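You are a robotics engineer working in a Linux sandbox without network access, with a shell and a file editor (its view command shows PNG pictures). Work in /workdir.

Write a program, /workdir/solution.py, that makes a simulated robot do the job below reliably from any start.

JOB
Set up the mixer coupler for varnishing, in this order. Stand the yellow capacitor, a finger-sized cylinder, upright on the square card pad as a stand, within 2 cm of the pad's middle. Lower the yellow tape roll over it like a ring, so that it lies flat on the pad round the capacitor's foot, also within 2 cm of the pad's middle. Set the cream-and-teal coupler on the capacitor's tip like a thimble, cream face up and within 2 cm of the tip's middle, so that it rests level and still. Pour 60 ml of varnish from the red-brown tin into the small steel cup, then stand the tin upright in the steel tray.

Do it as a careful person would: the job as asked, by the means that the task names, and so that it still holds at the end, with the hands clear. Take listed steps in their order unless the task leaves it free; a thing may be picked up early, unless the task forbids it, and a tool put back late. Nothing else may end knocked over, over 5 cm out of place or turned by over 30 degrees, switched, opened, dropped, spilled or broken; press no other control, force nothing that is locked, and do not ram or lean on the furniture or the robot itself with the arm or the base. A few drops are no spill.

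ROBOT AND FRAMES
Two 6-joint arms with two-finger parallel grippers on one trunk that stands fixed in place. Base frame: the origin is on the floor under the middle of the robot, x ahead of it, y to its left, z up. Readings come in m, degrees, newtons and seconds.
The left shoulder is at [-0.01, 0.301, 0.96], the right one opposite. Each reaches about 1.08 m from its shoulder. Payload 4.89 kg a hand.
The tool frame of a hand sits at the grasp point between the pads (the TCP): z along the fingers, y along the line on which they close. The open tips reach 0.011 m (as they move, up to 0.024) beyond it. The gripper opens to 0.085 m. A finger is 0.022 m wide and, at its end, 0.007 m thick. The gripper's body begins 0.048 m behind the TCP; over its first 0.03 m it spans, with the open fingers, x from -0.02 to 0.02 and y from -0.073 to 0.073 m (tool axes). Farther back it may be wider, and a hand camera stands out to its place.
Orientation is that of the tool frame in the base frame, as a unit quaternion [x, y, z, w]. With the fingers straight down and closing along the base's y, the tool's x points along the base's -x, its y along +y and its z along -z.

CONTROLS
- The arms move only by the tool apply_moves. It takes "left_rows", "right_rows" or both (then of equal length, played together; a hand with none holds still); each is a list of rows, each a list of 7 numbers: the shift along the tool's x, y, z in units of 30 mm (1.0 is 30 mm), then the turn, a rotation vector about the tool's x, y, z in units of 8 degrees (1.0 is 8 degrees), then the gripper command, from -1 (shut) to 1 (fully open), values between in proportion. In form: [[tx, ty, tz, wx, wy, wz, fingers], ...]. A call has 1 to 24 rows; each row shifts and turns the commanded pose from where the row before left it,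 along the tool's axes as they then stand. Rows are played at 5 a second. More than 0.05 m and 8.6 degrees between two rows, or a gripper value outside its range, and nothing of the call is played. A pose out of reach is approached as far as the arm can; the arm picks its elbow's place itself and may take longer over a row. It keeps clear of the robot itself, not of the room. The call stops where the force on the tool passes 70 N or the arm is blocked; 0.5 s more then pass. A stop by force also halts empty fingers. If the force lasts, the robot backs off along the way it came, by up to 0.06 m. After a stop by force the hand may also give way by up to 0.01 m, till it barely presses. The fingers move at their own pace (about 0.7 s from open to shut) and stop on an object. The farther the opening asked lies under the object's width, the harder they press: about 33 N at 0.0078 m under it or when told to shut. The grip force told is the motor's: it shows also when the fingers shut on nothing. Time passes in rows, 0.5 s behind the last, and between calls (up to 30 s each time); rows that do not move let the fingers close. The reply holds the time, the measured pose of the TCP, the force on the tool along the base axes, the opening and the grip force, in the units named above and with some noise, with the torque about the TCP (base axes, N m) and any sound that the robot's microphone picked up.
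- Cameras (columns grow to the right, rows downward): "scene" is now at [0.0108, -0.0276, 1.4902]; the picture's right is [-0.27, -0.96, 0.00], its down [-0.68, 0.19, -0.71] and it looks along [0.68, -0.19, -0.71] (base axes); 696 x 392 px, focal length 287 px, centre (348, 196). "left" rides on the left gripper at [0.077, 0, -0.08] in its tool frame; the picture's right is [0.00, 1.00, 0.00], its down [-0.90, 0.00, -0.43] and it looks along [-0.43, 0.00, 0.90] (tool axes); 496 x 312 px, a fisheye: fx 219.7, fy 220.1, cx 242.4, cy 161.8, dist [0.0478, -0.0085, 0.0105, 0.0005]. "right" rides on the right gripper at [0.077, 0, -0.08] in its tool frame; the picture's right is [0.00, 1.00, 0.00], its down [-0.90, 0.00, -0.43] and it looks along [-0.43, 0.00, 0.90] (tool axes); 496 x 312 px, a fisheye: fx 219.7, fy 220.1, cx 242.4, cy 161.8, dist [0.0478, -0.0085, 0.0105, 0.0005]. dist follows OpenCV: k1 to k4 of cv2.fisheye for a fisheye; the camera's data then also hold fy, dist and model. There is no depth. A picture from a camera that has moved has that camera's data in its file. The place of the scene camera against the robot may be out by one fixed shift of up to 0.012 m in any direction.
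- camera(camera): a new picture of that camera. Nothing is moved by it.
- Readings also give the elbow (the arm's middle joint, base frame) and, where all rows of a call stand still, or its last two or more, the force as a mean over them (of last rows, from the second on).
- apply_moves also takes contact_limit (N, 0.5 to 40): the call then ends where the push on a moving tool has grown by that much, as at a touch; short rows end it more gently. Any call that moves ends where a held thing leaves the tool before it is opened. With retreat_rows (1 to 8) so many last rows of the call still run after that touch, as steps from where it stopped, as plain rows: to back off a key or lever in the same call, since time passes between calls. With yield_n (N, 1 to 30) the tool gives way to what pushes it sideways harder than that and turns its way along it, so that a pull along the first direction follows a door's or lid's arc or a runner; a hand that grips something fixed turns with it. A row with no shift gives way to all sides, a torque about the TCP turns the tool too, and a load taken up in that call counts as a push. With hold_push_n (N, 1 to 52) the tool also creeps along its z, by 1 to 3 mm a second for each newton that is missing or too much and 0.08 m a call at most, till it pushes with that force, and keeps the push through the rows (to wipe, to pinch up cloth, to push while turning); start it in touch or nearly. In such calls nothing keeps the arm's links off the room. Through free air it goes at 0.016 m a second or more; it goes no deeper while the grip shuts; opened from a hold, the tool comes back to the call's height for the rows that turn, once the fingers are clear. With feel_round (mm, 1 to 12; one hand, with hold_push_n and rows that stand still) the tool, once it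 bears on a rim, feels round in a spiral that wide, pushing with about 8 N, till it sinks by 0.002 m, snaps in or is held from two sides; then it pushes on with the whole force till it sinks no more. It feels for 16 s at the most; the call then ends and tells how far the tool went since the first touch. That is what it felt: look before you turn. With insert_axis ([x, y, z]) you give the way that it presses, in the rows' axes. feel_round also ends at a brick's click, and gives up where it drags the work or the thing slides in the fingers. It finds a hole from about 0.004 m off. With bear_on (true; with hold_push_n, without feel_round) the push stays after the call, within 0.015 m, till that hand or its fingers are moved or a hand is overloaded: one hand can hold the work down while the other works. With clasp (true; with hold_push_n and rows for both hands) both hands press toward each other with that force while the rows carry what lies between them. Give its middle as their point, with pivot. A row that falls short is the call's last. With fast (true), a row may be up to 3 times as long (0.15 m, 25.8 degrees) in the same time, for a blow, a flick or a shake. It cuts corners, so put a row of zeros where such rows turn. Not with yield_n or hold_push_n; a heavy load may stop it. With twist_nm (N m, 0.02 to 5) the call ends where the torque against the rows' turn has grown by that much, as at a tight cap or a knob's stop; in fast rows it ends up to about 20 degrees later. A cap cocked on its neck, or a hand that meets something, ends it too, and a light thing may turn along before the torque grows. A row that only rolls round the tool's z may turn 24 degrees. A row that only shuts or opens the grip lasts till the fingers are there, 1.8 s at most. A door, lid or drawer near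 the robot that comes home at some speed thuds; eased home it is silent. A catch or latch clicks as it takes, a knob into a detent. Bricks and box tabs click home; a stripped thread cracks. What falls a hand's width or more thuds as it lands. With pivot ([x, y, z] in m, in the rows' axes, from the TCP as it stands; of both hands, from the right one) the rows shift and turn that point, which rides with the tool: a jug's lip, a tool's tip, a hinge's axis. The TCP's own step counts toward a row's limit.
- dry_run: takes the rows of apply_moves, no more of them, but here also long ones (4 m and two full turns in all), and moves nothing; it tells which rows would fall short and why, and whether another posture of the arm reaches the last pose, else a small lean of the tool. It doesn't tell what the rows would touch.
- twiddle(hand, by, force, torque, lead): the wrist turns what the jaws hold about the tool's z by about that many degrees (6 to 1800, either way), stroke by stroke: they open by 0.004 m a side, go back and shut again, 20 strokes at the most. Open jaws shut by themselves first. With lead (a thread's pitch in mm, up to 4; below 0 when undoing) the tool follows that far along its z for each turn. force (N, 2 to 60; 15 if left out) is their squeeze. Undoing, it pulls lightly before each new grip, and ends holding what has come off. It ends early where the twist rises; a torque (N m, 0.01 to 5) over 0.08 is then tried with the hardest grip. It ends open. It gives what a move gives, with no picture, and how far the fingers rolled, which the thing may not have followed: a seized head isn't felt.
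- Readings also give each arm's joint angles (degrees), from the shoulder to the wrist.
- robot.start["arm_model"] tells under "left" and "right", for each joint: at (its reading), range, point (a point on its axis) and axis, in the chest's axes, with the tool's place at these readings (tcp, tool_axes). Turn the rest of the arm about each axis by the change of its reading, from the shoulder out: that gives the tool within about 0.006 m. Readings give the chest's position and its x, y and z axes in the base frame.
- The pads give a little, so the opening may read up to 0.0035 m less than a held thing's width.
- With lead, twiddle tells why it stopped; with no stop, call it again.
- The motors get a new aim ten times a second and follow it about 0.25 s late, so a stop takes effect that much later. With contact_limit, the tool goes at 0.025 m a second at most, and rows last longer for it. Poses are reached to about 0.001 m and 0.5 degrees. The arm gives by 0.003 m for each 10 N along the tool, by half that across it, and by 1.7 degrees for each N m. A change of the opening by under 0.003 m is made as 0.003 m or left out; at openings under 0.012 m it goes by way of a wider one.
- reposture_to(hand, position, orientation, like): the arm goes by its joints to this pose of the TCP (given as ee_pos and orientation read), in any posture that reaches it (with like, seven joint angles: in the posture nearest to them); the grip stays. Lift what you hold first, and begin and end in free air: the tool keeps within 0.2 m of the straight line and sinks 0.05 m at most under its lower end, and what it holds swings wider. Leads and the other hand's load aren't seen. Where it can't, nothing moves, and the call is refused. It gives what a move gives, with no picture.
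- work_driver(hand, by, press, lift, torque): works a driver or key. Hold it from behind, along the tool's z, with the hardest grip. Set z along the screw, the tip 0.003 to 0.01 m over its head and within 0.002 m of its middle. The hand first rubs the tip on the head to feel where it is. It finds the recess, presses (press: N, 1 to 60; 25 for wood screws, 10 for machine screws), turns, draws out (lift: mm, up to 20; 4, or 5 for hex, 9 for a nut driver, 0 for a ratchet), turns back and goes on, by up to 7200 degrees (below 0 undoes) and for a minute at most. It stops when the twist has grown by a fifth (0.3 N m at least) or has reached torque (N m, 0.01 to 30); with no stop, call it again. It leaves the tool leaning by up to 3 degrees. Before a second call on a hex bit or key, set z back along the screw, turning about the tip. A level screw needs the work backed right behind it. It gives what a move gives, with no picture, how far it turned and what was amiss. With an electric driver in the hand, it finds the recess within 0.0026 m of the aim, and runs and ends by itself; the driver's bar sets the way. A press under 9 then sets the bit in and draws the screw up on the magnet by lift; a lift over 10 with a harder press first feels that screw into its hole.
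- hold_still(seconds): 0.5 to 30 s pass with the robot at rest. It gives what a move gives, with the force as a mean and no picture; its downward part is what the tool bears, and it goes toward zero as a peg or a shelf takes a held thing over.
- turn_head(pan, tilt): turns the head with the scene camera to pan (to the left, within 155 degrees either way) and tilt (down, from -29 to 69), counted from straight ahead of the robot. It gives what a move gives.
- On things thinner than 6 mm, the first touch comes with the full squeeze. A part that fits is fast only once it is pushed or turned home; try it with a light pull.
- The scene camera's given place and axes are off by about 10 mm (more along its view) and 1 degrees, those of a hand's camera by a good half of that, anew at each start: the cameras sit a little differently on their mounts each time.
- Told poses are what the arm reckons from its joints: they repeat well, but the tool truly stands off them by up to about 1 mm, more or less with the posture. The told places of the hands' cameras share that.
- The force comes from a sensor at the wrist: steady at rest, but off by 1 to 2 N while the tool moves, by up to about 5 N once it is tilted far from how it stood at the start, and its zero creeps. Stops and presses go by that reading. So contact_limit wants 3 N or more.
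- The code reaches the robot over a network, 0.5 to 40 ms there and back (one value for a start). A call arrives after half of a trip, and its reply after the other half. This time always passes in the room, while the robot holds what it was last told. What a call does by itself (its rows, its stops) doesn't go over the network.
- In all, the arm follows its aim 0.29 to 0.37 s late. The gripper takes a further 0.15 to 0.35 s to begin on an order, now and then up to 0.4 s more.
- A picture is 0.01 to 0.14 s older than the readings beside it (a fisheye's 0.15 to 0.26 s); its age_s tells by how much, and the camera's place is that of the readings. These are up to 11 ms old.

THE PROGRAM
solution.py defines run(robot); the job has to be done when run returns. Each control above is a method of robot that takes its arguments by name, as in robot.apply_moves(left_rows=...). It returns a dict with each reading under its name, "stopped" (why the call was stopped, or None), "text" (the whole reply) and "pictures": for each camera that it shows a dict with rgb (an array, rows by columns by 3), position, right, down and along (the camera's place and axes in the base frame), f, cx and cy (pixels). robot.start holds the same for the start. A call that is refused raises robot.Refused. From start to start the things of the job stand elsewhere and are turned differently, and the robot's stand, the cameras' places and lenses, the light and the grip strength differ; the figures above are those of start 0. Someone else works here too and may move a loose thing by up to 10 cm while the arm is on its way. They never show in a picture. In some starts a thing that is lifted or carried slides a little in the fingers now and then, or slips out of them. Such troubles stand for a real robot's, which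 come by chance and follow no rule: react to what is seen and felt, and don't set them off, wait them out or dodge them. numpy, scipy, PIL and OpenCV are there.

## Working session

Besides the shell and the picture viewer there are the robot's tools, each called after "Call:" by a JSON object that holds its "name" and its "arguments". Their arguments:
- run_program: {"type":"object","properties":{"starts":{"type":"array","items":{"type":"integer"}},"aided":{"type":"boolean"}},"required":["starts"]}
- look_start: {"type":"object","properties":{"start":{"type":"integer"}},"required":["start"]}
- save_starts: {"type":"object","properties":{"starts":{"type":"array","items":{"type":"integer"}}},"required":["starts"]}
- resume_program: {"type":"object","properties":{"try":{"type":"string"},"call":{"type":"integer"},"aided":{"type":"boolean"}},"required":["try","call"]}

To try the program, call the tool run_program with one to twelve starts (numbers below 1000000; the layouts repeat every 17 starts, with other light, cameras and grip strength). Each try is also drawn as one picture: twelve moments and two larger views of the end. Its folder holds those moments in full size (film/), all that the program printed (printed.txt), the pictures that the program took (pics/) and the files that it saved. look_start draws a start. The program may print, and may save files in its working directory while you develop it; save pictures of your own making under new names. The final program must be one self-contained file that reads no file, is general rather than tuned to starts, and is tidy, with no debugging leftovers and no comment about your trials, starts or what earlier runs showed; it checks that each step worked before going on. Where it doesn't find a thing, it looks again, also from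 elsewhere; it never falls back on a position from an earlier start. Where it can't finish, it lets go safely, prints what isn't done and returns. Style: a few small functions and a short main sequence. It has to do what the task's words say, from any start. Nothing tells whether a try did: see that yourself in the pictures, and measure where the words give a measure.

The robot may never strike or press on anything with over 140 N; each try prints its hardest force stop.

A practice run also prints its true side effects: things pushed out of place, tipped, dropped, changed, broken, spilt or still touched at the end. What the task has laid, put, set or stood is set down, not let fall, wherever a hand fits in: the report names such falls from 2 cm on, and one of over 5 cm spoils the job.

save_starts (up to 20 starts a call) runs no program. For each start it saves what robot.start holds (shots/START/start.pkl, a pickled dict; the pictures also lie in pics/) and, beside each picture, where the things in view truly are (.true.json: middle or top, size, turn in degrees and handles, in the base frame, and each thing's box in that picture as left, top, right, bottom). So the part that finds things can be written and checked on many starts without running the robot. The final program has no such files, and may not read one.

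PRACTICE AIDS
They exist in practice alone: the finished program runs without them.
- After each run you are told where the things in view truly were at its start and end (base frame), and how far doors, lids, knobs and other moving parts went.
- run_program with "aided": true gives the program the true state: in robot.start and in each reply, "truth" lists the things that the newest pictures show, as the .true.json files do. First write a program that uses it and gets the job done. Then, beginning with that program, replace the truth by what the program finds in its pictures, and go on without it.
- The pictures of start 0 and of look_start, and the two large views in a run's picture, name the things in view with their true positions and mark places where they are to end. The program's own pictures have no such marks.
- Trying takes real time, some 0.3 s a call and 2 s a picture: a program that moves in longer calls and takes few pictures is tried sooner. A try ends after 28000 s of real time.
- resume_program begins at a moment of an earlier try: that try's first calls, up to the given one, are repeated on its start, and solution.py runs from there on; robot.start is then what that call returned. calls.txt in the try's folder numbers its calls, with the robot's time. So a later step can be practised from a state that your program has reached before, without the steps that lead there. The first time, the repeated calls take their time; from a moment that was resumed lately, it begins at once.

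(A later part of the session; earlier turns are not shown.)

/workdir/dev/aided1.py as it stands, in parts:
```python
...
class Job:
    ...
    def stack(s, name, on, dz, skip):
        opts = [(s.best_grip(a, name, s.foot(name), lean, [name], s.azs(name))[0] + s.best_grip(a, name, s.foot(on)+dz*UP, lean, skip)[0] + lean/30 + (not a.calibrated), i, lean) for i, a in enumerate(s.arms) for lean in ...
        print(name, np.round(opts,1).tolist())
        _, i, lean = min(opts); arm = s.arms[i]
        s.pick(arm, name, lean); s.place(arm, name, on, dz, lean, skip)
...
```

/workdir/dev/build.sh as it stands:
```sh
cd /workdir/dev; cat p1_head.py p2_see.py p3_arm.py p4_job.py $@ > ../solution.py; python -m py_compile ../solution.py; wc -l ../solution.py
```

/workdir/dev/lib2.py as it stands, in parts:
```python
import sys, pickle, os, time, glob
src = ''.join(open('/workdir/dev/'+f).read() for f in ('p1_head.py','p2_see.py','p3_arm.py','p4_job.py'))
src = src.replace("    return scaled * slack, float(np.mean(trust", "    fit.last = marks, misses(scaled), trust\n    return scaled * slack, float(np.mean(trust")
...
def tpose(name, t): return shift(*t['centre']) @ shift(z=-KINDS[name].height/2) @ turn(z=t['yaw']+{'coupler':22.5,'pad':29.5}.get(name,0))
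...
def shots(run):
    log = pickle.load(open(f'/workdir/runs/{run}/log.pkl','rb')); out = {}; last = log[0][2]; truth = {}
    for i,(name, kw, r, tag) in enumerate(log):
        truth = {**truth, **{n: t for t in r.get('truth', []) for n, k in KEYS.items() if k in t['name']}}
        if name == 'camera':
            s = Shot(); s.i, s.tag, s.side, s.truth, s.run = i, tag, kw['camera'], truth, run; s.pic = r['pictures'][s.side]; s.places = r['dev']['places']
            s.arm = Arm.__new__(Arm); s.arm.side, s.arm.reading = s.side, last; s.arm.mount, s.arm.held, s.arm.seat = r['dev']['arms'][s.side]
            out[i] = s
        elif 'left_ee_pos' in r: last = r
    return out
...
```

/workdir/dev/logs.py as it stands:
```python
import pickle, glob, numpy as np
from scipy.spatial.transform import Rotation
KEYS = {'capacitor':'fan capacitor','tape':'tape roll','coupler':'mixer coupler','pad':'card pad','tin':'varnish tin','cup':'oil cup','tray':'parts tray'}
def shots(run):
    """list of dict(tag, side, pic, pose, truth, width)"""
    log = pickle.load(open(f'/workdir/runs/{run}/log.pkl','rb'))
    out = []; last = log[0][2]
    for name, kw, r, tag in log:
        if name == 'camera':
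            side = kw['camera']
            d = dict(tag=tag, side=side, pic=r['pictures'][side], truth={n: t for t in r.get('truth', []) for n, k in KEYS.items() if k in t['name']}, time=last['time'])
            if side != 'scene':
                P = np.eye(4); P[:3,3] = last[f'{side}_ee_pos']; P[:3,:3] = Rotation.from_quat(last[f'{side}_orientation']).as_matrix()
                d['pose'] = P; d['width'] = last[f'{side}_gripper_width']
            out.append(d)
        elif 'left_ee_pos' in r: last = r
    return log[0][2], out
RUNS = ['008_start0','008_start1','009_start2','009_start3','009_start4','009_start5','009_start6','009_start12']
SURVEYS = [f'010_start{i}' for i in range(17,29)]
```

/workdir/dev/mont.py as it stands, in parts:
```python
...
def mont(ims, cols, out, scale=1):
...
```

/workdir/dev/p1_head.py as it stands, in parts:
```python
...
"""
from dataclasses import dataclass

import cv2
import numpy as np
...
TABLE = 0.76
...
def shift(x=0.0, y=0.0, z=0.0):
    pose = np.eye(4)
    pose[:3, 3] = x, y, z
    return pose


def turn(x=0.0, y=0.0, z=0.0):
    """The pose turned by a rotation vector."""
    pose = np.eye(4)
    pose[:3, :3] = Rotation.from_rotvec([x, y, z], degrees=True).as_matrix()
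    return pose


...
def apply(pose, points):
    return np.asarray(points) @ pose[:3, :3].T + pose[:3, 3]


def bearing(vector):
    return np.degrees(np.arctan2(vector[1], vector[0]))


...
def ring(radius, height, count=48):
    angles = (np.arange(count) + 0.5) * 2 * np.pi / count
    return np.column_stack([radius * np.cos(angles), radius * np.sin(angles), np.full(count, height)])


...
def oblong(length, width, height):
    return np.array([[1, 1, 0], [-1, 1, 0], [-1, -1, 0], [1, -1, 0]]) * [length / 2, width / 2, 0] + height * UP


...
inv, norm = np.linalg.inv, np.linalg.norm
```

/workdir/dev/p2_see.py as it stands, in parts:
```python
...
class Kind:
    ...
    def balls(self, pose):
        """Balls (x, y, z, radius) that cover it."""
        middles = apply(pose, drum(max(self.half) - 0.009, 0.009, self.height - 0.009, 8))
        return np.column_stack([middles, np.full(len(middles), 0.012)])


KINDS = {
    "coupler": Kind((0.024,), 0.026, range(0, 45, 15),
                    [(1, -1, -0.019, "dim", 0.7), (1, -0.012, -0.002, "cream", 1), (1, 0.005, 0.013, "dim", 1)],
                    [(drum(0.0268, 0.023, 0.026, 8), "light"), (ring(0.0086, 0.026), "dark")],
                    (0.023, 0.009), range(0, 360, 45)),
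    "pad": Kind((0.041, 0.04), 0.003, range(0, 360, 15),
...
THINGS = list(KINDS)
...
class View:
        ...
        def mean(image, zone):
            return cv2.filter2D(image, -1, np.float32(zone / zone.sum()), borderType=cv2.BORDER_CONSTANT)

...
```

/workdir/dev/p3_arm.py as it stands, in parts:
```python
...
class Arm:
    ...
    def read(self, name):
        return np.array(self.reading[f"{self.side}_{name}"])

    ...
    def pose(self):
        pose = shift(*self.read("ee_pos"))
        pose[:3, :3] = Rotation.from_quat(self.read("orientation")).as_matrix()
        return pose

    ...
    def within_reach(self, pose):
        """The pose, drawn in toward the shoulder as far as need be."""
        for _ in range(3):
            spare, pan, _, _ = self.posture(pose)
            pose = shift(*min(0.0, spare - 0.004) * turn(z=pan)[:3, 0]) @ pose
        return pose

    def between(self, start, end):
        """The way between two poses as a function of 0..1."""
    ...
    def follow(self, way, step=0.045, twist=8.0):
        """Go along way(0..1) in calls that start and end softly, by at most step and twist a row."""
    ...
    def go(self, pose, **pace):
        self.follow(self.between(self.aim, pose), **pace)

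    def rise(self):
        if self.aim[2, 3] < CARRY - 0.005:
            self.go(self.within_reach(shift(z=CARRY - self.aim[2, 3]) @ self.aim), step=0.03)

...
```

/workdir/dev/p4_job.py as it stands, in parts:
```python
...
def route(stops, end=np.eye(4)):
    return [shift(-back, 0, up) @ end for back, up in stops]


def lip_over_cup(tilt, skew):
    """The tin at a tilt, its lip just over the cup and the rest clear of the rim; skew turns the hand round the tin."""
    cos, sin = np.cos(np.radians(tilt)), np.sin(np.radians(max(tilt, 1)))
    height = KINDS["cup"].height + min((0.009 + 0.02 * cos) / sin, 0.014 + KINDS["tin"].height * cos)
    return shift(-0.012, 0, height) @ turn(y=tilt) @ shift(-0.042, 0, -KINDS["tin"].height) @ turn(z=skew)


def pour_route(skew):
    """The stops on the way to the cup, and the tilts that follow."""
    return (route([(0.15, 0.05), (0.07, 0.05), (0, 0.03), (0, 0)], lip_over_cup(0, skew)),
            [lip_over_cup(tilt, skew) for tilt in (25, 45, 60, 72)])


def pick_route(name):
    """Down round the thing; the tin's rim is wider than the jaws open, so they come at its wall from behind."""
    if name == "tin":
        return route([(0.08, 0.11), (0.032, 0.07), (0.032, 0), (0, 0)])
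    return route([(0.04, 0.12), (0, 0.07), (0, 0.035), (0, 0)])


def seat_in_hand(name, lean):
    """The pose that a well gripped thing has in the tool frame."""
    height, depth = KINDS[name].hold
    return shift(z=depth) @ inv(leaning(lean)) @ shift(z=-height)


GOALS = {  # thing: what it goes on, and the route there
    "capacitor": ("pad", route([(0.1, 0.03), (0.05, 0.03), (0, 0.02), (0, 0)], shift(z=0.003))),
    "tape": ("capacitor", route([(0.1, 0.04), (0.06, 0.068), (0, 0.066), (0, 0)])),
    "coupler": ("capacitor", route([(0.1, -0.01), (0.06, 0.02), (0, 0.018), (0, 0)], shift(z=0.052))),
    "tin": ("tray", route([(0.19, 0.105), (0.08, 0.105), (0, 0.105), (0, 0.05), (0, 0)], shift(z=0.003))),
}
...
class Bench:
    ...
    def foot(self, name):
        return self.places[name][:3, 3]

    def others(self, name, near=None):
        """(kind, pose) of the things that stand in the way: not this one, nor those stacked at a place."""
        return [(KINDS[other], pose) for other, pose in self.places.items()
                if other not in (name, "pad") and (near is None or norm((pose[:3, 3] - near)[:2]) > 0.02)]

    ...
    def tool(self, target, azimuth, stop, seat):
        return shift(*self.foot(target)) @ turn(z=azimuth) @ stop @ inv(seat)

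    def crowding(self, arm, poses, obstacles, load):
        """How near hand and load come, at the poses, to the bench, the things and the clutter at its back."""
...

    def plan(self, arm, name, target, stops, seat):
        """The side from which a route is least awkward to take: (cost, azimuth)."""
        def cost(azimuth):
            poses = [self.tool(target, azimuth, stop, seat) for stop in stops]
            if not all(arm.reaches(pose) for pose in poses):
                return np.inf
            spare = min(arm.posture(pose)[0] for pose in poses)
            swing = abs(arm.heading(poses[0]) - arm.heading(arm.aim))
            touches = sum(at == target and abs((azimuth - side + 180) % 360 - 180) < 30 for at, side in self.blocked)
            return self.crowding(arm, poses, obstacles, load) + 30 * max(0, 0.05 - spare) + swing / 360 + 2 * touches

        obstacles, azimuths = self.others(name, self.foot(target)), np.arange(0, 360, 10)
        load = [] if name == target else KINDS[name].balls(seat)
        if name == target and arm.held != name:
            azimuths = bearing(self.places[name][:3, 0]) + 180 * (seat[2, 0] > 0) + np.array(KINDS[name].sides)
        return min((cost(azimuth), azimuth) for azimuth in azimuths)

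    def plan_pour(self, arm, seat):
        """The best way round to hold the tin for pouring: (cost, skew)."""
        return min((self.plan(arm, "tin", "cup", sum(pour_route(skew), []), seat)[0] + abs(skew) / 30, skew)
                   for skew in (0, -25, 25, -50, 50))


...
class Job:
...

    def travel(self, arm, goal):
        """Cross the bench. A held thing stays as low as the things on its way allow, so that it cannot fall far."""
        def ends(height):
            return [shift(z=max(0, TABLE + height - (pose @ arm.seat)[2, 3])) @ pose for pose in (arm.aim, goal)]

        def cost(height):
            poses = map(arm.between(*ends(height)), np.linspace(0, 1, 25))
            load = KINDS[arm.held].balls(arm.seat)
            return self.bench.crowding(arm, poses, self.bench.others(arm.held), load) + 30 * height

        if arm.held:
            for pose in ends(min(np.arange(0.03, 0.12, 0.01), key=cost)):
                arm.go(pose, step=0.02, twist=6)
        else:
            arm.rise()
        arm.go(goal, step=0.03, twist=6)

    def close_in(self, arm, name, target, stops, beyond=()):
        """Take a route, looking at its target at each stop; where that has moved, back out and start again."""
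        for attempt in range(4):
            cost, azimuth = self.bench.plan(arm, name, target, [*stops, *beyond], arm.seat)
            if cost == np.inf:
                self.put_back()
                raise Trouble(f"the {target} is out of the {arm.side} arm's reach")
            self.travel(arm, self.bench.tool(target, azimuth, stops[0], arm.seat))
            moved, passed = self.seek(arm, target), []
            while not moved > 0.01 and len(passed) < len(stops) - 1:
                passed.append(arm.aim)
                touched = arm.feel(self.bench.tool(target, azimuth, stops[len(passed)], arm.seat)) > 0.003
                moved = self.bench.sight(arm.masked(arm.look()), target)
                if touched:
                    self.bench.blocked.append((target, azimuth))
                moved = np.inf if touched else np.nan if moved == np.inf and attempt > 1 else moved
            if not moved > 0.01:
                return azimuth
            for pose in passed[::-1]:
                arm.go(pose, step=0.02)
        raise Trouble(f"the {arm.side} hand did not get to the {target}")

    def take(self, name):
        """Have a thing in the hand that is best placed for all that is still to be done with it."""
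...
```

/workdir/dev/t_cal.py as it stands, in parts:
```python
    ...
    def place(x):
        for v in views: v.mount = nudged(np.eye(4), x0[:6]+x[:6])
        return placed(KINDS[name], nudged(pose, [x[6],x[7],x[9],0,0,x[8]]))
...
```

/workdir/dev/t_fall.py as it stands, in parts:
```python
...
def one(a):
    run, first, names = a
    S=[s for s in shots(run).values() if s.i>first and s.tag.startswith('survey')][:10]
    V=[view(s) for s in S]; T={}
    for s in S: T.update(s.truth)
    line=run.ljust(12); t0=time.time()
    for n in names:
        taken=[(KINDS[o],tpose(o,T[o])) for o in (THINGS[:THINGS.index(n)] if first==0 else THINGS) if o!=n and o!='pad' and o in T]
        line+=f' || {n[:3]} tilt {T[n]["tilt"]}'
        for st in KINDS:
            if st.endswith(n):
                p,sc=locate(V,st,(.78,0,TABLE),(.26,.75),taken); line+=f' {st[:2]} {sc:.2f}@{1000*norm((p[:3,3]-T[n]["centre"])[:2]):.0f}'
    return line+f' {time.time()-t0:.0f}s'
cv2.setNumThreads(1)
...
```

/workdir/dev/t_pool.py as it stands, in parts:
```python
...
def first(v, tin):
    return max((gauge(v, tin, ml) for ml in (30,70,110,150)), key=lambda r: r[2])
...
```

```bash
cd /workdir/dev; python - <<'E'
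s=open('p4_job.py').read()
a=s.index('    def travel(self, arm, goal):'); b=s.index('    def close_in(')
s=s[:a]+'''    def travel(self, arm, goal):
        """Cross the bench to a pose."""
        if arm.held:
            way = self.bench.carry(arm, goal)
            arm.go(way(0), step=0.02)
            arm.follow(way, step=0.02, twist=6)
        else:
            arm.rise()
        arm.go(goal, step=0.03, twist=6)

'''+s[b:]
s=s.replace('''    def plan(self, arm, name, target, stops, seat):''','''    def astray(self, things):
        """How far, on average, the poses of a thing lie outside the strip of the bench that is known to be free."""
        xs, strip = np.array(things)[:, 0, 3], [place[0, 3] for place in self.places.values()]
        return abs(xs - np.clip(xs, min(strip), max(strip))).mean()

    def carry(self, arm, goal):
        """The way for a held thing to a tool pose: low, and round other things rather than over them."""
        def way(height, bulge):
            start, end = [shift(z=TABLE + height - (pose @ arm.seat)[2, 3]) @ pose for pose in (arm.aim, goal)]
            straight, aside = arm.between(start, end), turn(z=bearing((end - start)[:3, 3]))[:3, 1]
            return lambda part: arm.within_reach(shift(*aside * bulge * np.sin(np.pi * part)) @ straight(part))

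        def cost(choice):
            poses = np.array([*map(way(*choice), np.linspace(0, 1, 25))])
            return (self.crowding(arm, poses, self.others(arm.held), KINDS[arm.held].balls(arm.seat))
                    + 200 * self.astray(poses @ arm.seat) + 50 * choice[0] + 5 * abs(choice[1]))

        return way(*min(product((0.03, 0.04, 0.055, 0.07, 0.09, 0.11), (0, -0.04, 0.04, -0.08, 0.08, -0.13, 0.13)), key=cost))

    def plan(self, arm, name, target, stops, seat):''')
s=s.replace('''            return self.crowding(arm, poses, obstacles, load) + 30 * max(0, 0.05 - spare) + swing / 360 + 2 * touches
''','''            first = poses[0] @ seat
            detour = norm(first[:2, 3] - self.foot(name)[:2]) + 2 * self.astray([first]) if name != target else 0
            return (self.crowding(arm, poses, obstacles, load) + 30 * max(0, 0.05 - spare)
                    + swing / 360 + 2 * touches + 5 * detour)
''')
s=s.replace("route([(0.15, 0.05), (0.07, 0.05), (0, 0.03), (0, 0)], lip_over_cup(0, skew))","route([(0.1, -0.029), (0.055, 0.015), (0, 0)], lip_over_cup(0, skew))")
open('p4_job.py','w').write(s)
s=open('p1_head.py').read()
s=s.replace("from dataclasses import dataclass\n","from dataclasses import dataclass\nfrom itertools import product\n")
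open('p1_head.py','w').write(s)
E
cat > t_carry.py <<'E'
from lib2 import *
from multiprocessing import Pool
class R: pass
runs={}
for d in sorted(glob.glob('/workdir/runs/01[0-4]_start*')+glob.glob('/workdir/runs/021*')):
    if os.path.exists(d+'/log.pkl'): runs[int(d.split('start')[1])%17]=d
def one(k):
    log=pickle.load(open(runs[k]+'/log.pkl','rb')); r=R(); r.start=log[0][2]; job=Job(r); B=job.bench; T={}
    for e in log[:30]:
        for t in e[2].get('truth',[]):
            for n,key in KEYS.items():
                if key in t['name']: T.setdefault(n,t)
    for n in THINGS: B.places[n]=tpose(n,T[n]); B.places[n][2,3]=TABLE
    im=np.full((330,660,3),255,np.uint8); px=lambda p: np.int32(np.stack([(0.75-p[...,1])*440,(1.1-p[...,0])*440],-1))
    for n,p in B.places.items():
        h=KINDS[n].half; cv2.polylines(im,[px(apply(p,ring(h[0],0) if len(h)==1 else oblong(2*h[0],2*h[1],0)))],True,(0,0,0),1)
    line=f'{k:2d}'; t0=time.time()
    for a in job.arms: a.calibrated=True
    for name,col in (('capacitor',(220,180,0)),('tape',(255,0,0)),('coupler',(0,160,160)),('tin',(0,0,255))):
        job.use=lambda arm:None
        def pick(arm,name,lean):
            arm.seat=seat_in_hand(name,lean); c,az=B.plan(arm,name,name,pick_route(name),arm.seat); arm.aim=B.tool(name,az,np.eye(4),arm.seat); arm.held=name; pick.c=c
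        job.pick=pick; arm=job.take(name); legs=[(*GOALS[name],[])]
        if name=='tin': skew=B.plan_pour(arm,arm.seat)[1]; legs.insert(0,('cup',*pour_route(skew)))
        for tgt,stops,beyond in legs:
            c,az=B.plan(arm,name,tgt,stops+beyond,arm.seat)
            if c==np.inf: line+=' | inf'; continue
            w=B.carry(arm,B.tool(tgt,az,stops[0],arm.seat)); P=np.array([w(t) for t in np.linspace(0,1,25)])
            cr=B.crowding(arm,P,B.others(name),KINDS[name].balls(arm.seat)); P=P@arm.seat
            line+=f' | {name[:3]}>{tgt[:3]} {arm.side[0]} {pick.c:.1f} {c:.1f} h{(P[0,2,3]-TABLE)*100:.0f} cr{cr:.1f}'
            arm.aim=B.tool(tgt,az,stops[-1],arm.seat); Q=np.vstack([P[:,:3,3],(arm.aim@arm.seat)[:3,3]]); cv2.polylines(im,[px(Q)],False,col,2)
        B.places[name]=arm.aim@arm.seat; arm.held=None
    cv2.putText(im,str(k),(5,60),0,1,(0,0,0))
    return line+f' {time.time()-t0:.0f}s',im[30:300]
with Pool(2) as p: out=p.map(one,sorted(runs))
print('\n'.join(o[0] for o in out)); mont([o[1] for o in out],3,'/workdir/pics/tip.png',0.7)
E
python t_carry.py
```

```text
 0 | cap>pad r 0.0 0.8 h3 cr0.0 | tap>cap r 0.0 0.7 h3 cr0.0 | cou>cap r 0.0 0.6 h3 cr0.0 | tin>cup r 0.0 0.8 h3 cr0.0 | tin>tra r 0.0 1.5 h7 cr0.9 4s
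 1 | cap>pad r 0.0 1.2 h3 cr0.0 | tap>cap r 0.0 1.7 h3 cr0.5 | cou>cap r 0.0 0.5 h3 cr0.0 | tin>cup l 0.2 2.8 h11 cr0.0 | tin>tra l 0.2 0.3 h7 cr1.2 3s
 2 | cap>pad r 1.5 1.7 h3 cr1.1 | tap>cap r 0.0 0.9 h3 cr0.0 | cou>cap r 0.0 0.5 h3 cr0.0 | tin>cup l 2.0 3.4 h7 cr1.9 | tin>tra l 2.0 1.4 h7 cr0.9 3s
 3 | cap>pad r 0.1 1.0 h3 cr0.0 | tap>cap r 0.0 1.3 h3 cr0.0 | cou>cap l 0.4 0.9 h3 cr0.5 | tin>cup l 0.0 0.7 h3 cr0.0 | tin>tra l 0.0 0.8 h7 cr0.9 4s
 4 | cap>pad r 0.3 1.3 h3 cr0.0 | tap>cap r 0.0 0.2 h3 cr0.0 | cou>cap r 0.1 1.2 h3 cr0.0 | tin>cup l 0.3 0.2 h3 cr0.0 | tin>tra l 0.3 1.3 h7 cr0.9 4s
 5 | cap>pad r 0.1 1.7 h6 cr0.0 | tap>cap r 0.0 1.3 h4 cr0.0 | cou>cap r 0.0 0.4 h3 cr0.0 | tin>cup r 0.0 0.4 h3 cr0.0 | tin>tra r 0.0 1.1 h7 cr0.9 4s
 6 | cap>pad r 0.0 1.4 h6 cr0.0 | tap>cap r 0.0 0.7 h4 cr0.0 | cou>cap r 0.1 0.4 h3 cr0.0 | tin>cup l 0.4 0.5 h3 cr0.0 | tin>tra l 0.4 0.5 h7 cr0.9 4s
 7 | cap>pad r 0.2 0.3 h3 cr0.0 | tap>cap r 0.1 1.1 h3 cr0.0 | cou>cap r 0.0 0.5 h3 cr0.0 | tin>cup r 0.0 1.2 h3 cr0.0 | tin>tra r 0.0 1.6 h7 cr0.9 3s
 8 | cap>pad r 0.2 1.9 h3 cr0.0 | tap>cap r 0.0 1.9 h3 cr0.0 | cou>cap l 0.0 0.5 h3 cr0.0 | tin>cup l 0.1 0.3 h3 cr0.0 | tin>tra l 0.1 0.7 h7 cr0.9 3s
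 9 | cap>pad r 0.2 1.4 h3 cr0.0 | tap>cap r 0.0 1.1 h3 cr0.2 | cou>cap r 0.0 1.1 h3 cr0.0 | tin>cup r 0.1 0.7 h3 cr0.0 | tin>tra r 0.1 0.4 h7 cr0.9 4s
10 | cap>pad r 0.2 1.8 h6 cr0.0 | tap>cap r 0.0 1.6 h3 cr0.0 | cou>cap r 0.0 1.5 h3 cr0.0 | tin>cup l 0.3 1.0 h3 cr0.0 | tin>tra l 0.3 0.9 h7 cr0.9 4s
11 | cap>pad r 0.0 0.6 h3 cr0.0 | tap>cap r 0.0 1.1 h3 cr0.0 | cou>cap r 0.0 0.3 h3 cr0.0 | tin>cup l 0.2 0.2 h3 cr0.0 | tin>tra l 0.2 0.8 h7 cr0.9 3s
12 | cap>pad r 0.3 0.6 h3 cr0.0 | tap>cap r 1.6 1.5 h3 cr1.4 | cou>cap r 0.0 0.8 h3 cr0.0 | tin>cup l 0.3 1.2 h3 cr0.0 | tin>tra l 0.3 1.4 h7 cr0.9 3s
13 | cap>pad r 0.0 1.4 h3 cr0.0 | tap>cap r 0.0 1.8 h3 cr0.0 | cou>cap r 0.0 1.7 h3 cr0.0 | tin>cup l 0.1 0.7 h3 cr0.0 | tin>tra l 0.1 1.5 h7 cr0.9 4s
14 | cap>pad r 0.0 0.7 h3 cr0.0 | tap>cap r 0.4 1.1 h3 cr0.2 | cou>cap r 0.0 0.3 h3 cr0.0 | tin>cup l 0.2 0.5 h3 cr0.0 | tin>tra l 0.2 1.0 h7 cr0.9 3s
15 | cap>pad r 0.0 0.7 h3 cr0.0 | tap>cap r 0.0 1.1 h4 cr0.0 | cou>cap r 0.1 0.3 h3 cr0.0 | tin>cup l 0.0 0.9 h3 cr0.0 | tin>tra l 0.0 0.9 h7 cr0.9 4s
16 | cap>pad r 0.3 0.9 h3 cr0.1 | tap>cap r 0.3 1.5 h6 cr0.0 | cou>cap r 0.0 0.3 h3 cr0.0 | tin>cup l 0.1 2.0 h3 cr0.0 | tin>tra l 0.1 0.6 h7 cr0.9 3s
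```

View /workdir/pics/tip.png

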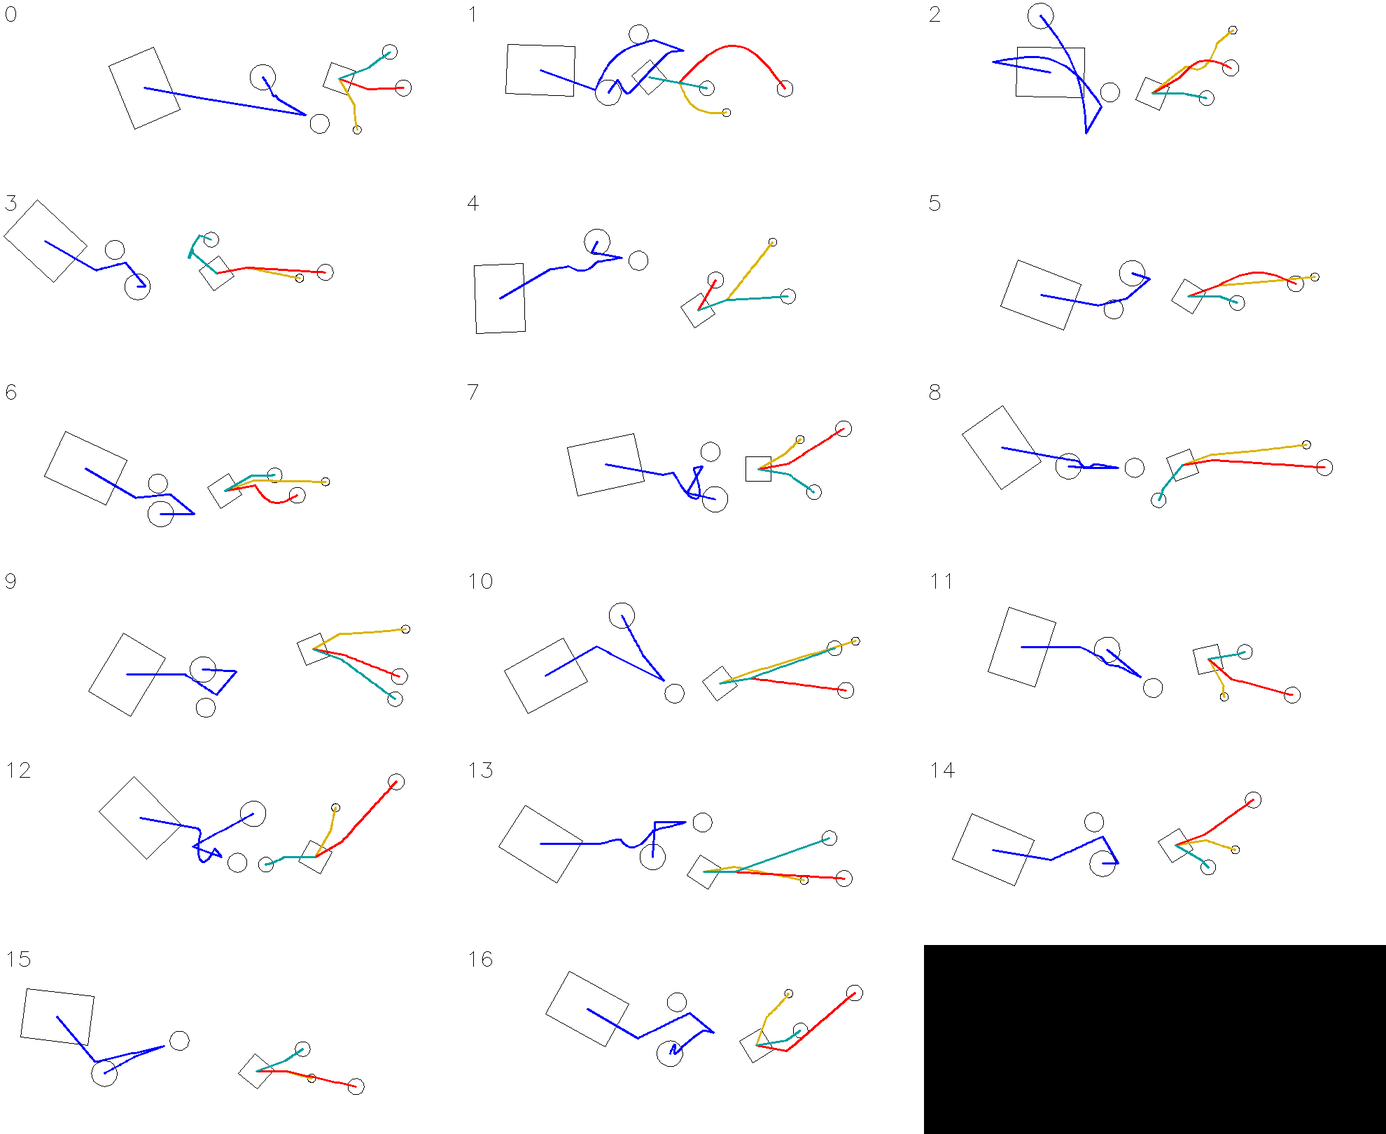

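```bash
cd /workdir/dev; grep -h "plan.*tin" ../runs/021_start35/out.txt ../runs/016_start35/out.txt; python - <<'E'
import sys; sys.path.insert(0,'/workdir/dev')
from lib2 import *
class R: pass
log=pickle.load(open('/workdir/runs/021_start35/log.pkl','rb')); r=R(); r.start=log[0][2]; job=Job(r); B=job.bench
e=[e for e in log if e[3].startswith('find_flats')][-1]; B.places=e[2]['dev']['places']; arm=job.arms[0]; arm.reading=e[2]; arm.aim=arm.pose; seat=seat_in_hand('tin',45); arm.held='tin'; arm.seat=seat
print(arm.base, {k:v[:2,3].round(2).tolist() for k,v in B.places.items()})
for skew in (0,-25,25,-50,50):
    stops=sum(pour_route(skew),[]); line=f'{skew:4d} {np.round(B.plan(arm,"tin","cup",stops,seat),1)} '
    for az in range(-120,121,20):
        P=[B.tool('cup',az,s,seat) for s in stops]
        line+=f' {az}:'+('%.1f'%B.crowding(arm,P,B.others('tin',B.foot('cup')),KINDS['tin'].balls(seat)) if all(map(arm.reaches,P)) else '-')
    print(line)
E
```

```text
138   226 plan left tin tin [  0. 400.]
156   257 plan left tin cup [ 0.7 70. ]
160   266 plan left tin cup [ 0.9 70. ]
220   351 plan left tin tray [ 0. 40.]
225   361 plan left tin tray [ 0. 40.]
142   233 plan left tin tin [ 0. 40.]
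161   266 plan left tin cup [ 0.7 70. ]
163   270 plan left tin cup [ 0.9 70. ]
224   356 plan left tin tray [ 0. 50.]
227   362 plan left tin tray [ 0. 50.]
[0.0598 0.42   0.9599] {'coupler': [0.78, 0.14], 'pad': [0.78, 0.14], 'tray': [0.79, 0.5], 'tape': [0.78, 0.14], 'capacitor': [0.78, 0.14], 'tin': [0.73, 0.27], 'cup': [0.91, 0.18]}
   0 [ 3.4 60. ]  -120:- -100:- -80:- -60:- -40:- -20:- 0:- 20:- 40:- 60:1.0 80:- 100:- 120:-
 -25 [ 2.1 70. ]  -120:- -100:- -80:- -60:- -40:- -20:- 0:- 20:- 40:12.3 60:1.1 80:0.6 100:- 120:-
  25 [  2.8 300. ]  -120:- -100:1.5 -80:5.1 -60:0.9 -40:- -20:- 0:- 20:- 40:- 60:- 80:- 100:- 120:-
 -50 [ 1.8 80. ]  -120:- -100:- -80:- -60:- -40:- -20:- 0:- 20:12.6 40:- 60:5.2 80:0.4 100:- 120:-
  50 [  3.2 260. ]  -120:2.4 -100:1.1 -80:5.2 -60:- -40:- -20:- 0:- 20:- 40:- 60:- 80:- 100:- 120:-
```

```bash
cd /workdir/dev; python - <<'E'
s=open('p4_job.py').read()
s=s.replace('''            start, end = [shift(z=TABLE + height - (pose @ arm.seat)[2, 3]) @ pose for pose in (arm.aim, goal)]
''','''            start, end = [shift(z=max(TABLE + height, min(feet)) - foot) @ pose for foot, pose in zip(feet, ends)]
''')
s=s.replace('''        return way(*min(product((0.03, 0.04, 0.055, 0.07, 0.09, 0.11), (0, -0.04, 0.04, -0.08, 0.08, -0.13, 0.13)), key=cost))
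''','''        ends = np.array([arm.aim, goal])
        feet, bulges = (ends @ arm.seat)[:, 2, 3], (0, -0.04, 0.04, -0.08, 0.08, -0.13, 0.13)
        return way(*min(product((0.03, 0.04, 0.055, 0.07, 0.09, 0.11), bulges), key=cost))
''')
open('p4_job.py','w').write(s)
E
sh build.sh rec.py; cp p?_*.py bak2/
```

```text
1117 ../solution.py
```

Call:
{"name": "run_program", "arguments": {"starts": [41,42,43,44,45,46,47,48,49,50,52,53], "aided": true}}

```text
start 41: the program ran to its end; ended at 414 s after 246 calls; force stops 0; side effects: none; picture: runs/022_start41/film.png
truly, at the start (base frame, m): 2.25 microfarad fan capacitor middle [0.832, -0.348, 0.786], turned -113.0 degrees; corrugated card pad middle [0.736, -0.212, 0.761], turned 60.0 degrees; insulating tape roll middle [0.867, -0.489, 0.769], turned 137.0 degrees; mixer coupler middle [0.661, -0.393, 0.773], turned -16.0 degrees; varnish tin middle [0.638, -0.072, 0.792], turned -38.0 degrees; steel oil cup middle [0.792, -0.057, 0.783], turned 106.0 degrees; steel parts tray middle [0.751, 0.283, 0.777], turned -168.0 degrees
truly, at the end (base frame, m): 2.25 microfarad fan capacitor middle [0.735, -0.211, 0.789], turned -63.0 degrees; corrugated card pad middle [0.736, -0.212, 0.761], turned 60.0 degrees; insulating tape roll middle [0.735, -0.211, 0.772], turned 147.0 degrees; mixer coupler middle [0.735, -0.211, 0.828], turned -33.0 degrees; varnish tin middle [0.752, 0.289, 0.796], turned -28.0 degrees; steel oil cup middle [0.792, -0.057, 0.783], turned 106.0 degrees; steel parts tray middle [0.751, 0.283, 0.777], turned -169.0 degrees
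truly, parts that move: stator shaft slides from 0 (shut) to 10 (open) mm: 0 at the start, 0 to 0 on the way, 0 at the end; blue motor shaft turns from 0 (shut) to 360 (open) degrees: -0 at the start, -0 to -0 on the way, -0 at the end; sound bar power key slides from 0 (shut) to 2 (open) mm: -0 at the start, -0 to -0 on the way, -0 at the end
 77   132 ** STOP stopped in row 15 (right hand): the held thing left the tool; the commanded pose is now the measured one
Trouble: the right arm was stopped: stopped in row 15 (right hand): the held thing left the tool; the commanded pose is now the measured one
Done.

start 42: the program ran to its end; ended at 419 s after 243 calls; force stops 0; side effects: none; picture: runs/022_start42/film.png
truly, at the start (base frame, m): 2.25 microfarad fan capacitor middle [0.815, -0.492, 0.786], turned -124.0 degrees; corrugated card pad middle [0.748, -0.09, 0.761], turned 171.0 degrees; insulating tape roll middle [0.741, -0.551, 0.769], turned 165.0 degrees; mixer coupler middle [0.635, -0.012, 0.773], turned 125.0 degrees; varnish tin middle [0.745, 0.281, 0.792], turned -65.0 degrees; steel oil cup middle [0.74, 0.066, 0.783], turned -159.0 degrees; steel parts tray middle [0.805, 0.497, 0.777], turned 125.0 degrees
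truly, at the end (base frame, m): 2.25 microfarad fan capacitor middle [0.747, -0.088, 0.789], turned -94.0 degrees; corrugated card pad middle [0.748, -0.089, 0.761], turned 171.0 degrees; insulating tape roll middle [0.747, -0.087, 0.772], turned 163.0 degrees; mixer coupler middle [0.748, -0.09, 0.828], turned -17.0 degrees; varnish tin middle [0.805, 0.498, 0.796], turned -31.0 degrees; steel oil cup middle [0.74, 0.066, 0.783], turned -159.0 degrees; steel parts tray middle [0.805, 0.497, 0.777], turned 125.0 degrees
truly, parts that move: stator shaft slides from 0 (shut) to 10 (open) mm: 0 at the start, 0 to 0 on the way, 0 at the end; blue motor shaft turns from 0 (shut) to 360 (open) degrees: -0 at the start, -0 to -0 on the way, -0 at the end; sound bar power key slides from 0 (shut) to 2 (open) mm: -0 at the start, -0 to -0 on the way, -0 at the end
Done.

start 43: the program did not end by itself; ended at 159 s after 98 calls; force stops 0; side effects: none; picture: runs/022_start43/film.png
truly, at the start (base frame, m): 2.25 microfarad fan capacitor middle [0.83, -0.567, 0.786], turned -99.0 degrees; corrugated card pad middle [0.764, -0.267, 0.761], turned 82.0 degrees; insulating tape roll middle [0.676, -0.547, 0.769], turned -78.0 degrees; mixer coupler middle [0.603, -0.533, 0.773], turned 5.0 degrees; varnish tin middle [0.699, 0.091, 0.792], turned -171.0 degrees; steel oil cup middle [0.575, 0.082, 0.783], turned 173.0 degrees; steel parts tray middle [0.682, 0.338, 0.777], turned -121.0 degrees
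truly, at the end (base frame, m): 2.25 microfarad fan capacitor middle [0.922, -0.539, 0.786], turned -110.0 degrees; corrugated card pad middle [0.764, -0.267, 0.761], turned 82.0 degrees; insulating tape roll middle [0.676, -0.547, 0.769], turned -78.0 degrees; mixer coupler middle [0.603, -0.533, 0.773], turned 5.0 degrees; varnish tin middle [0.699, 0.091, 0.792], turned -171.0 degrees; steel oil cup middle [0.575, 0.082, 0.783], turned 173.0 degrees; steel parts tray middle [0.682, 0.338, 0.777], turned -121.0 degrees; 128 mm rewound stator middle [0.994, -0.435, 0.891], turned -90.0 degrees; club hammer middle [0.823, -0.764, 0.78], turned 179.0 degrees; rotor shell middle [0.994, -0.435, 0.88], turned -90.0 degrees
truly, parts that move: stator shaft slides from 0 (shut) to 10 (open) mm: 0 at the start, 0 to 0 on the way, 0 at the end; blue motor shaft turns from 0 (shut) to 360 (open) degrees: -0 at the start, -0 to -0 on the way, -0 at the end

start 44: the program ran to its end; ended at 395 s after 239 calls; force stops 0; side effects: none; picture: runs/022_start44/film.png
truly, at the start (base frame, m): 2.25 microfarad fan capacitor middle [0.791, -0.528, 0.786], turned -116.0 degrees; corrugated card pad middle [0.653, -0.087, 0.761], turned 98.0 degrees; insulating tape roll middle [0.631, -0.496, 0.769], turned -169.0 degrees; mixer coupler middle [0.768, -0.46, 0.773], turned -145.0 degrees; varnish tin middle [0.874, 0.231, 0.792], turned 7.0 degrees; steel oil cup middle [0.621, 0.06, 0.783], turned -48.0 degrees; steel parts tray middle [0.678, 0.478, 0.777], turned -151.0 degrees
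truly, at the end (base frame, m): 2.25 microfarad fan capacitor middle [0.653, -0.085, 0.789], turned -103.0 degrees; corrugated card pad middle [0.653, -0.087, 0.761], turned 98.0 degrees; insulating tape roll middle [0.653, -0.084, 0.772], turned -164.0 degrees; mixer coupler middle [0.653, -0.085, 0.828], turned -148.0 degrees; varnish tin middle [0.679, 0.479, 0.796], turned 84.0 degrees; steel oil cup middle [0.621, 0.06, 0.783], turned -48.0 degrees; steel parts tray middle [0.678, 0.478, 0.777], turned -151.0 degrees
truly, parts that move: stator shaft slides from 0 (shut) to 10 (open) mm: 0 at the start, 0 to 0 on the way, 0 at the end; blue motor shaft turns from 0 (shut) to 360 (open) degrees: -0 at the start, -0 to -0 on the way, -0 at the end; sound bar power key slides from 0 (shut) to 2 (open) mm: -0 at the start, -0 to -0 on the way, -0 at the end
 72   118 ** MOVED tape [ 12. -97.   0.] tilt 0
Done.

start 45: the program ran to its end; ended at 399 s after 241 calls; force stops 0; side effects: none; picture: runs/022_start45/film.png
truly, at the start (base frame, m): 2.25 microfarad fan capacitor middle [0.61, -0.225, 0.786], turned -32.0 degrees; corrugated card pad middle [0.732, -0.173, 0.761], turned -107.0 degrees; insulating tape roll middle [0.616, -0.446, 0.769], turned -143.0 degrees; mixer coupler middle [0.756, -0.292, 0.773], turned -159.0 degrees; varnish tin middle [0.763, 0.155, 0.792], turned 1.0 degrees; steel oil cup middle [0.639, 0.006, 0.783], turned -50.0 degrees; steel parts tray middle [0.772, 0.432, 0.777], turned 72.0 degrees
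truly, at the end (base frame, m): 2.25 microfarad fan capacitor middle [0.734, -0.172, 0.789], turned -92.0 degrees; corrugated card pad middle [0.733, -0.173, 0.761], turned -107.0 degrees; insulating tape roll middle [0.734, -0.172, 0.772], turned -123.0 degrees; mixer coupler middle [0.734, -0.172, 0.828], turned -103.0 degrees; varnish tin middle [0.771, 0.433, 0.796], turned 54.0 degrees; steel oil cup middle [0.639, 0.006, 0.783], turned -50.0 degrees; steel parts tray middle [0.772, 0.432, 0.777], turned 72.0 degrees
truly, parts that move: stator shaft slides from 0 (shut) to 10 (open) mm: 0 at the start, 0 to 0 on the way, 0 at the end; sound bar power key slides from 0 (shut) to 2 (open) mm: -0 at the start, -0 to -0 on the way, -0 at the end
Done.

start 46: the program ran to its end; ended at 623 s after 376 calls; force stops 0; side effects: none; picture: runs/022_start46/film.png
truly, at the start (base frame, m): 2.25 microfarad fan capacitor middle [0.864, -0.34, 0.786], turned -148.0 degrees; corrugated card pad middle [0.704, -0.274, 0.761], turned 31.0 degrees; insulating tape roll middle [0.948, -0.537, 0.769], turned 105.0 degrees; mixer coupler middle [0.679, -0.113, 0.773], turned 51.0 degrees; varnish tin middle [0.844, -0.072, 0.792], turned -9.0 degrees; steel oil cup middle [0.685, -0.021, 0.783], turned -60.0 degrees; steel parts tray middle [0.83, 0.294, 0.777], turned -45.0 degrees
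truly, at the end (base frame, m): 2.25 microfarad fan capacitor middle [0.698, -0.269, 0.789], turned -11.0 degrees; corrugated card pad middle [0.7, -0.268, 0.761], turned 29.0 degrees; insulating tape roll middle [0.697, -0.268, 0.772], turned 175.0 degrees; mixer coupler middle [0.699, -0.27, 0.828], turned -156.0 degrees; varnish tin middle [0.829, 0.295, 0.796], turned 96.0 degrees; steel oil cup middle [0.685, -0.021, 0.783], turned -60.0 degrees; steel parts tray middle [0.83, 0.294, 0.777], turned -45.0 degrees
truly, parts that move: stator shaft slides from 0 (shut) to 10 (open) mm: 0 at the start, 0 to 0 on the way, 0 at the end; blue motor shaft turns from 0 (shut) to 360 (open) degrees: -0 at the start, -0 to -0 on the way, -0 at the end; sound bar power key slides from 0 (shut) to 2 (open) mm: -0 at the start, -0 to -0 on the way, -0 at the end
 87   156 ** MOVED capacitor [65. -3.  0.] tilt 0
106   183 ** STOP stopped in row 3 (right hand): the held thing left the tool; the commanded pose is now the measured one
Trouble: the capacitor slipped out
161   278 ** MOVED pad [-4.  6.  0.] tilt 0
170   295 ** tumbled lying capacitor 0
Done.

start 47: the program ran to its end; ended at 408 s after 241 calls; force stops 0; side effects: none; picture: runs/022_start47/film.png
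truly, at the start (base frame, m): 2.25 microfarad fan capacitor middle [0.628, -0.361, 0.786], turned 55.0 degrees; corrugated card pad middle [0.655, -0.036, 0.761], turned -152.0 degrees; insulating tape roll middle [0.634, -0.491, 0.769], turned -53.0 degrees; mixer coupler middle [0.765, -0.443, 0.773], turned 13.0 degrees; varnish tin middle [0.704, 0.131, 0.792], turned 150.0 degrees; steel oil cup middle [0.816, -0.031, 0.783], turned 161.0 degrees; steel parts tray middle [0.746, 0.494, 0.777], turned -32.0 degrees
truly, at the end (base frame, m): 2.25 microfarad fan capacitor middle [0.654, -0.037, 0.789], turned 65.0 degrees; corrugated card pad middle [0.655, -0.036, 0.761], turned -152.0 degrees; insulating tape roll middle [0.655, -0.035, 0.772], turned -53.0 degrees; mixer coupler middle [0.655, -0.035, 0.828], turned 22.0 degrees; varnish tin middle [0.746, 0.498, 0.796], turned -162.0 degrees; steel oil cup middle [0.816, -0.031, 0.783], turned 161.0 degrees; steel parts tray middle [0.746, 0.494, 0.777], turned -32.0 degrees
truly, parts that move: stator shaft slides from 0 (shut) to 10 (open) mm: 0 at the start, 0 to 0 on the way, 0 at the end; blue motor shaft turns from 0 (shut) to 360 (open) degrees: -0 at the start, -0 to -0 on the way, -0 at the end; sound bar power key slides from 0 (shut) to 2 (open) mm: -0 at the start, -0 to -0 on the way, -0 at the end
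Done.

start 48: the program ran to its end; ended at 375 s after 241 calls; force stops 0; side effects: none; picture: runs/022_start48/film.png
truly, at the start (base frame, m): 2.25 microfarad fan capacitor middle [0.727, -0.261, 0.786], turned -72.0 degrees; corrugated card pad middle [0.741, -0.067, 0.761], turned 3.0 degrees; insulating tape roll middle [0.889, -0.319, 0.769], turned -123.0 degrees; mixer coupler middle [0.67, -0.173, 0.773], turned -128.0 degrees; varnish tin middle [0.682, 0.17, 0.792], turned -167.0 degrees; steel oil cup middle [0.817, 0.197, 0.783], turned -169.0 degrees; steel parts tray middle [0.727, 0.525, 0.777], turned -23.0 degrees; test probe middle [0.918, -0.166, 0.763], turned 0.0 degrees
truly, at the end (base frame, m): 2.25 microfarad fan capacitor middle [0.741, -0.065, 0.789], turned -62.0 degrees; corrugated card pad middle [0.741, -0.067, 0.761], turned 3.0 degrees; insulating tape roll middle [0.741, -0.064, 0.772], turned -63.0 degrees; mixer coupler middle [0.741, -0.064, 0.828], turned 172.0 degrees; varnish tin middle [0.727, 0.525, 0.796], turned -136.0 degrees; steel oil cup middle [0.817, 0.197, 0.783], turned -169.0 degrees; steel parts tray middle [0.727, 0.525, 0.777], turned -23.0 degrees
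truly, parts that move: stator shaft slides from 0 (shut) to 10 (open) mm: 0 at the start, 0 to 0 on the way, 0 at the end; blue motor shaft turns from 0 (shut) to 360 (open) degrees: -0 at the start, -0 to -0 on the way, -0 at the end; sound bar power key slides from 0 (shut) to 2 (open) mm: -0 at the start, -0 to -0 on the way, -0 at the end
Done.

start 49: the program ran to its end; ended at 405 s after 237 calls; force stops 0; side effects: none; picture: runs/022_start49/film.png
truly, at the start (base frame, m): 2.25 microfarad fan capacitor middle [0.599, -0.262, 0.786], turned -99.0 degrees; corrugated card pad middle [0.621, -0.082, 0.761], turned -70.0 degrees; insulating tape roll middle [0.572, -0.406, 0.769], turned -159.0 degrees; mixer coupler middle [0.694, -0.233, 0.773], turned -91.0 degrees; varnish tin middle [0.614, 0.411, 0.792], turned -86.0 degrees; steel oil cup middle [0.721, 0.167, 0.783], turned 9.0 degrees; steel parts tray middle [0.798, 0.564, 0.777], turned -7.0 degrees; spare black lead middle [0.885, 0.207, 0.762]
truly, at the end (base frame, m): 2.25 microfarad fan capacitor middle [0.622, -0.081, 0.789], turned -93.0 degrees; corrugated card pad middle [0.621, -0.082, 0.761], turned -70.0 degrees; insulating tape roll middle [0.622, -0.08, 0.772], turned -164.0 degrees; mixer coupler middle [0.622, -0.081, 0.828], turned -48.0 degrees; varnish tin middle [0.799, 0.566, 0.796], turned -104.0 degrees; steel oil cup middle [0.721, 0.167, 0.783], turned 9.0 degrees; steel parts tray middle [0.798, 0.564, 0.777], turned -7.0 degrees
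truly, parts that move: stator shaft slides from 0 (shut) to 10 (open) mm: 0 at the start, 0 to 0 on the way, 0 at the end; blue motor shaft turns from 0 (shut) to 360 (open) degrees: -0 at the start, -0 to -0 on the way, -0 at the end; sound bar power key slides from 0 (shut) to 2 (open) mm: -0 at the start, -0 to -0 on the way, -0 at the end
Done.

start 50: the program ran to its end; ended at 415 s after 256 calls; force stops 0; side effects: none; picture: runs/022_start50/film.png
truly, at the start (base frame, m): 2.25 microfarad fan capacitor middle [0.874, -0.311, 0.786], turned 2.0 degrees; corrugated card pad middle [0.705, -0.206, 0.761], turned -178.0 degrees; insulating tape roll middle [0.876, -0.525, 0.769], turned -63.0 degrees; mixer coupler middle [0.754, -0.349, 0.773], turned 111.0 degrees; varnish tin middle [0.679, 0.075, 0.792], turned 92.0 degrees; steel oil cup middle [0.846, 0.052, 0.783], turned 57.0 degrees; steel parts tray middle [0.824, 0.343, 0.777], turned -29.0 degrees
truly, at the end (base frame, m): 2.25 microfarad fan capacitor middle [0.704, -0.206, 0.789], turned 81.0 degrees; corrugated card pad middle [0.705, -0.206, 0.761], turned -178.0 degrees; insulating tape roll middle [0.704, -0.206, 0.772], turned 7.0 degrees; mixer coupler middle [0.704, -0.206, 0.828], turned 77.0 degrees; varnish tin middle [0.824, 0.344, 0.796], turned 100.0 degrees; steel oil cup middle [0.846, 0.052, 0.783], turned 57.0 degrees; steel parts tray middle [0.824, 0.343, 0.777], turned -29.0 degrees
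truly, parts that move: stator shaft slides from 0 (shut) to 10 (open) mm: 0 at the start, 0 to 0 on the way, 0 at the end; blue motor shaft turns from 0 (shut) to 360 (open) degrees: -0 at the start, -0 to -0 on the way, -0 at the end; sound bar power key slides from 0 (shut) to 2 (open) mm: -0 at the start, -0 to -0 on the way, -0 at the end
119   193 ** MOVED coupler [-69. -70.   0.] tilt 0
Done.

start 52: the program ran to its end; ended at 391 s after 240 calls; force stops 0; side effects: none; picture: runs/022_start52/film.png
truly, at the start (base frame, m): 2.25 microfarad fan capacitor middle [0.666, -0.109, 0.786], turned 156.0 degrees; corrugated card pad middle [0.781, 0.142, 0.761], turned -168.0 degrees; insulating tape roll middle [0.744, -0.299, 0.769], turned 97.0 degrees; mixer coupler middle [0.745, -0.045, 0.773], turned 6.0 degrees; varnish tin middle [0.731, 0.275, 0.792], turned -3.0 degrees; steel oil cup middle [0.92, 0.176, 0.783], turned 178.0 degrees; steel parts tray middle [0.804, 0.495, 0.777], turned -2.0 degrees
truly, at the end (base frame, m): 2.25 microfarad fan capacitor middle [0.779, 0.144, 0.789], turned 146.0 degrees; corrugated card pad middle [0.781, 0.142, 0.761], turned -168.0 degrees; insulating tape roll middle [0.779, 0.145, 0.772], turned 97.0 degrees; mixer coupler middle [0.779, 0.146, 0.828], turned 13.0 degrees; varnish tin middle [0.807, 0.502, 0.796], turned 34.0 degrees; steel oil cup middle [0.92, 0.176, 0.783], turned 178.0 degrees; steel parts tray middle [0.804, 0.495, 0.777], turned -2.0 degrees
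truly, parts that move: stator shaft slides from 0 (shut) to 10 (open) mm: 0 at the start, 0 to 0 on the way, 0 at the end; sound bar power key slides from 0 (shut) to 2 (open) mm: -0 at the start, -0 to -0 on the way, -0 at the end
Done.

start 53: the program ran to its end; ended at 383 s after 229 calls; force stops 0; side effects: none; picture: runs/022_start53/film.png
truly, at the start (base frame, m): 2.25 microfarad fan capacitor middle [0.934, -0.253, 0.786], turned 109.0 degrees; corrugated card pad middle [0.728, 0.008, 0.761], turned 37.0 degrees; insulating tape roll middle [0.811, -0.246, 0.769], turned -1.0 degrees; mixer coupler middle [0.713, -0.168, 0.773], turned -82.0 degrees; varnish tin middle [0.98, 0.371, 0.792], turned 86.0 degrees; steel oil cup middle [0.732, 0.146, 0.783], turned 145.0 degrees; steel parts tray middle [0.797, 0.339, 0.777], turned 179.0 degrees; test probe middle [0.918, -0.166, 0.763], turned 0.0 degrees; test probe middle [0.938, -0.173, 0.763], turned 0.0 degrees
truly, at the end (base frame, m): 2.25 microfarad fan capacitor middle [0.727, 0.01, 0.789], turned 180.0 degrees; corrugated card pad middle [0.728, 0.008, 0.761], turned 37.0 degrees; insulating tape roll middle [0.727, 0.011, 0.772], turned -1.0 degrees; mixer coupler middle [0.728, 0.011, 0.828], turned -113.0 degrees; varnish tin middle [0.798, 0.346, 0.796], turned 165.0 degrees; steel oil cup middle [0.732, 0.146, 0.783], turned 145.0 degrees; steel parts tray middle [0.797, 0.339, 0.777], turned 179.0 degrees
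truly, parts that move: stator shaft slides from 0 (shut) to 10 (open) mm: 0 at the start, 0 to 0 on the way, 0 at the end; blue motor shaft turns from 0 (shut) to 360 (open) degrees: -0 at the start, -0 to -0 on the way, -0 at the end; sound bar power key slides from 0 (shut) to 2 (open) mm: -0 at the start, -0 to -0 on the way, -0 at the end
Done.
```

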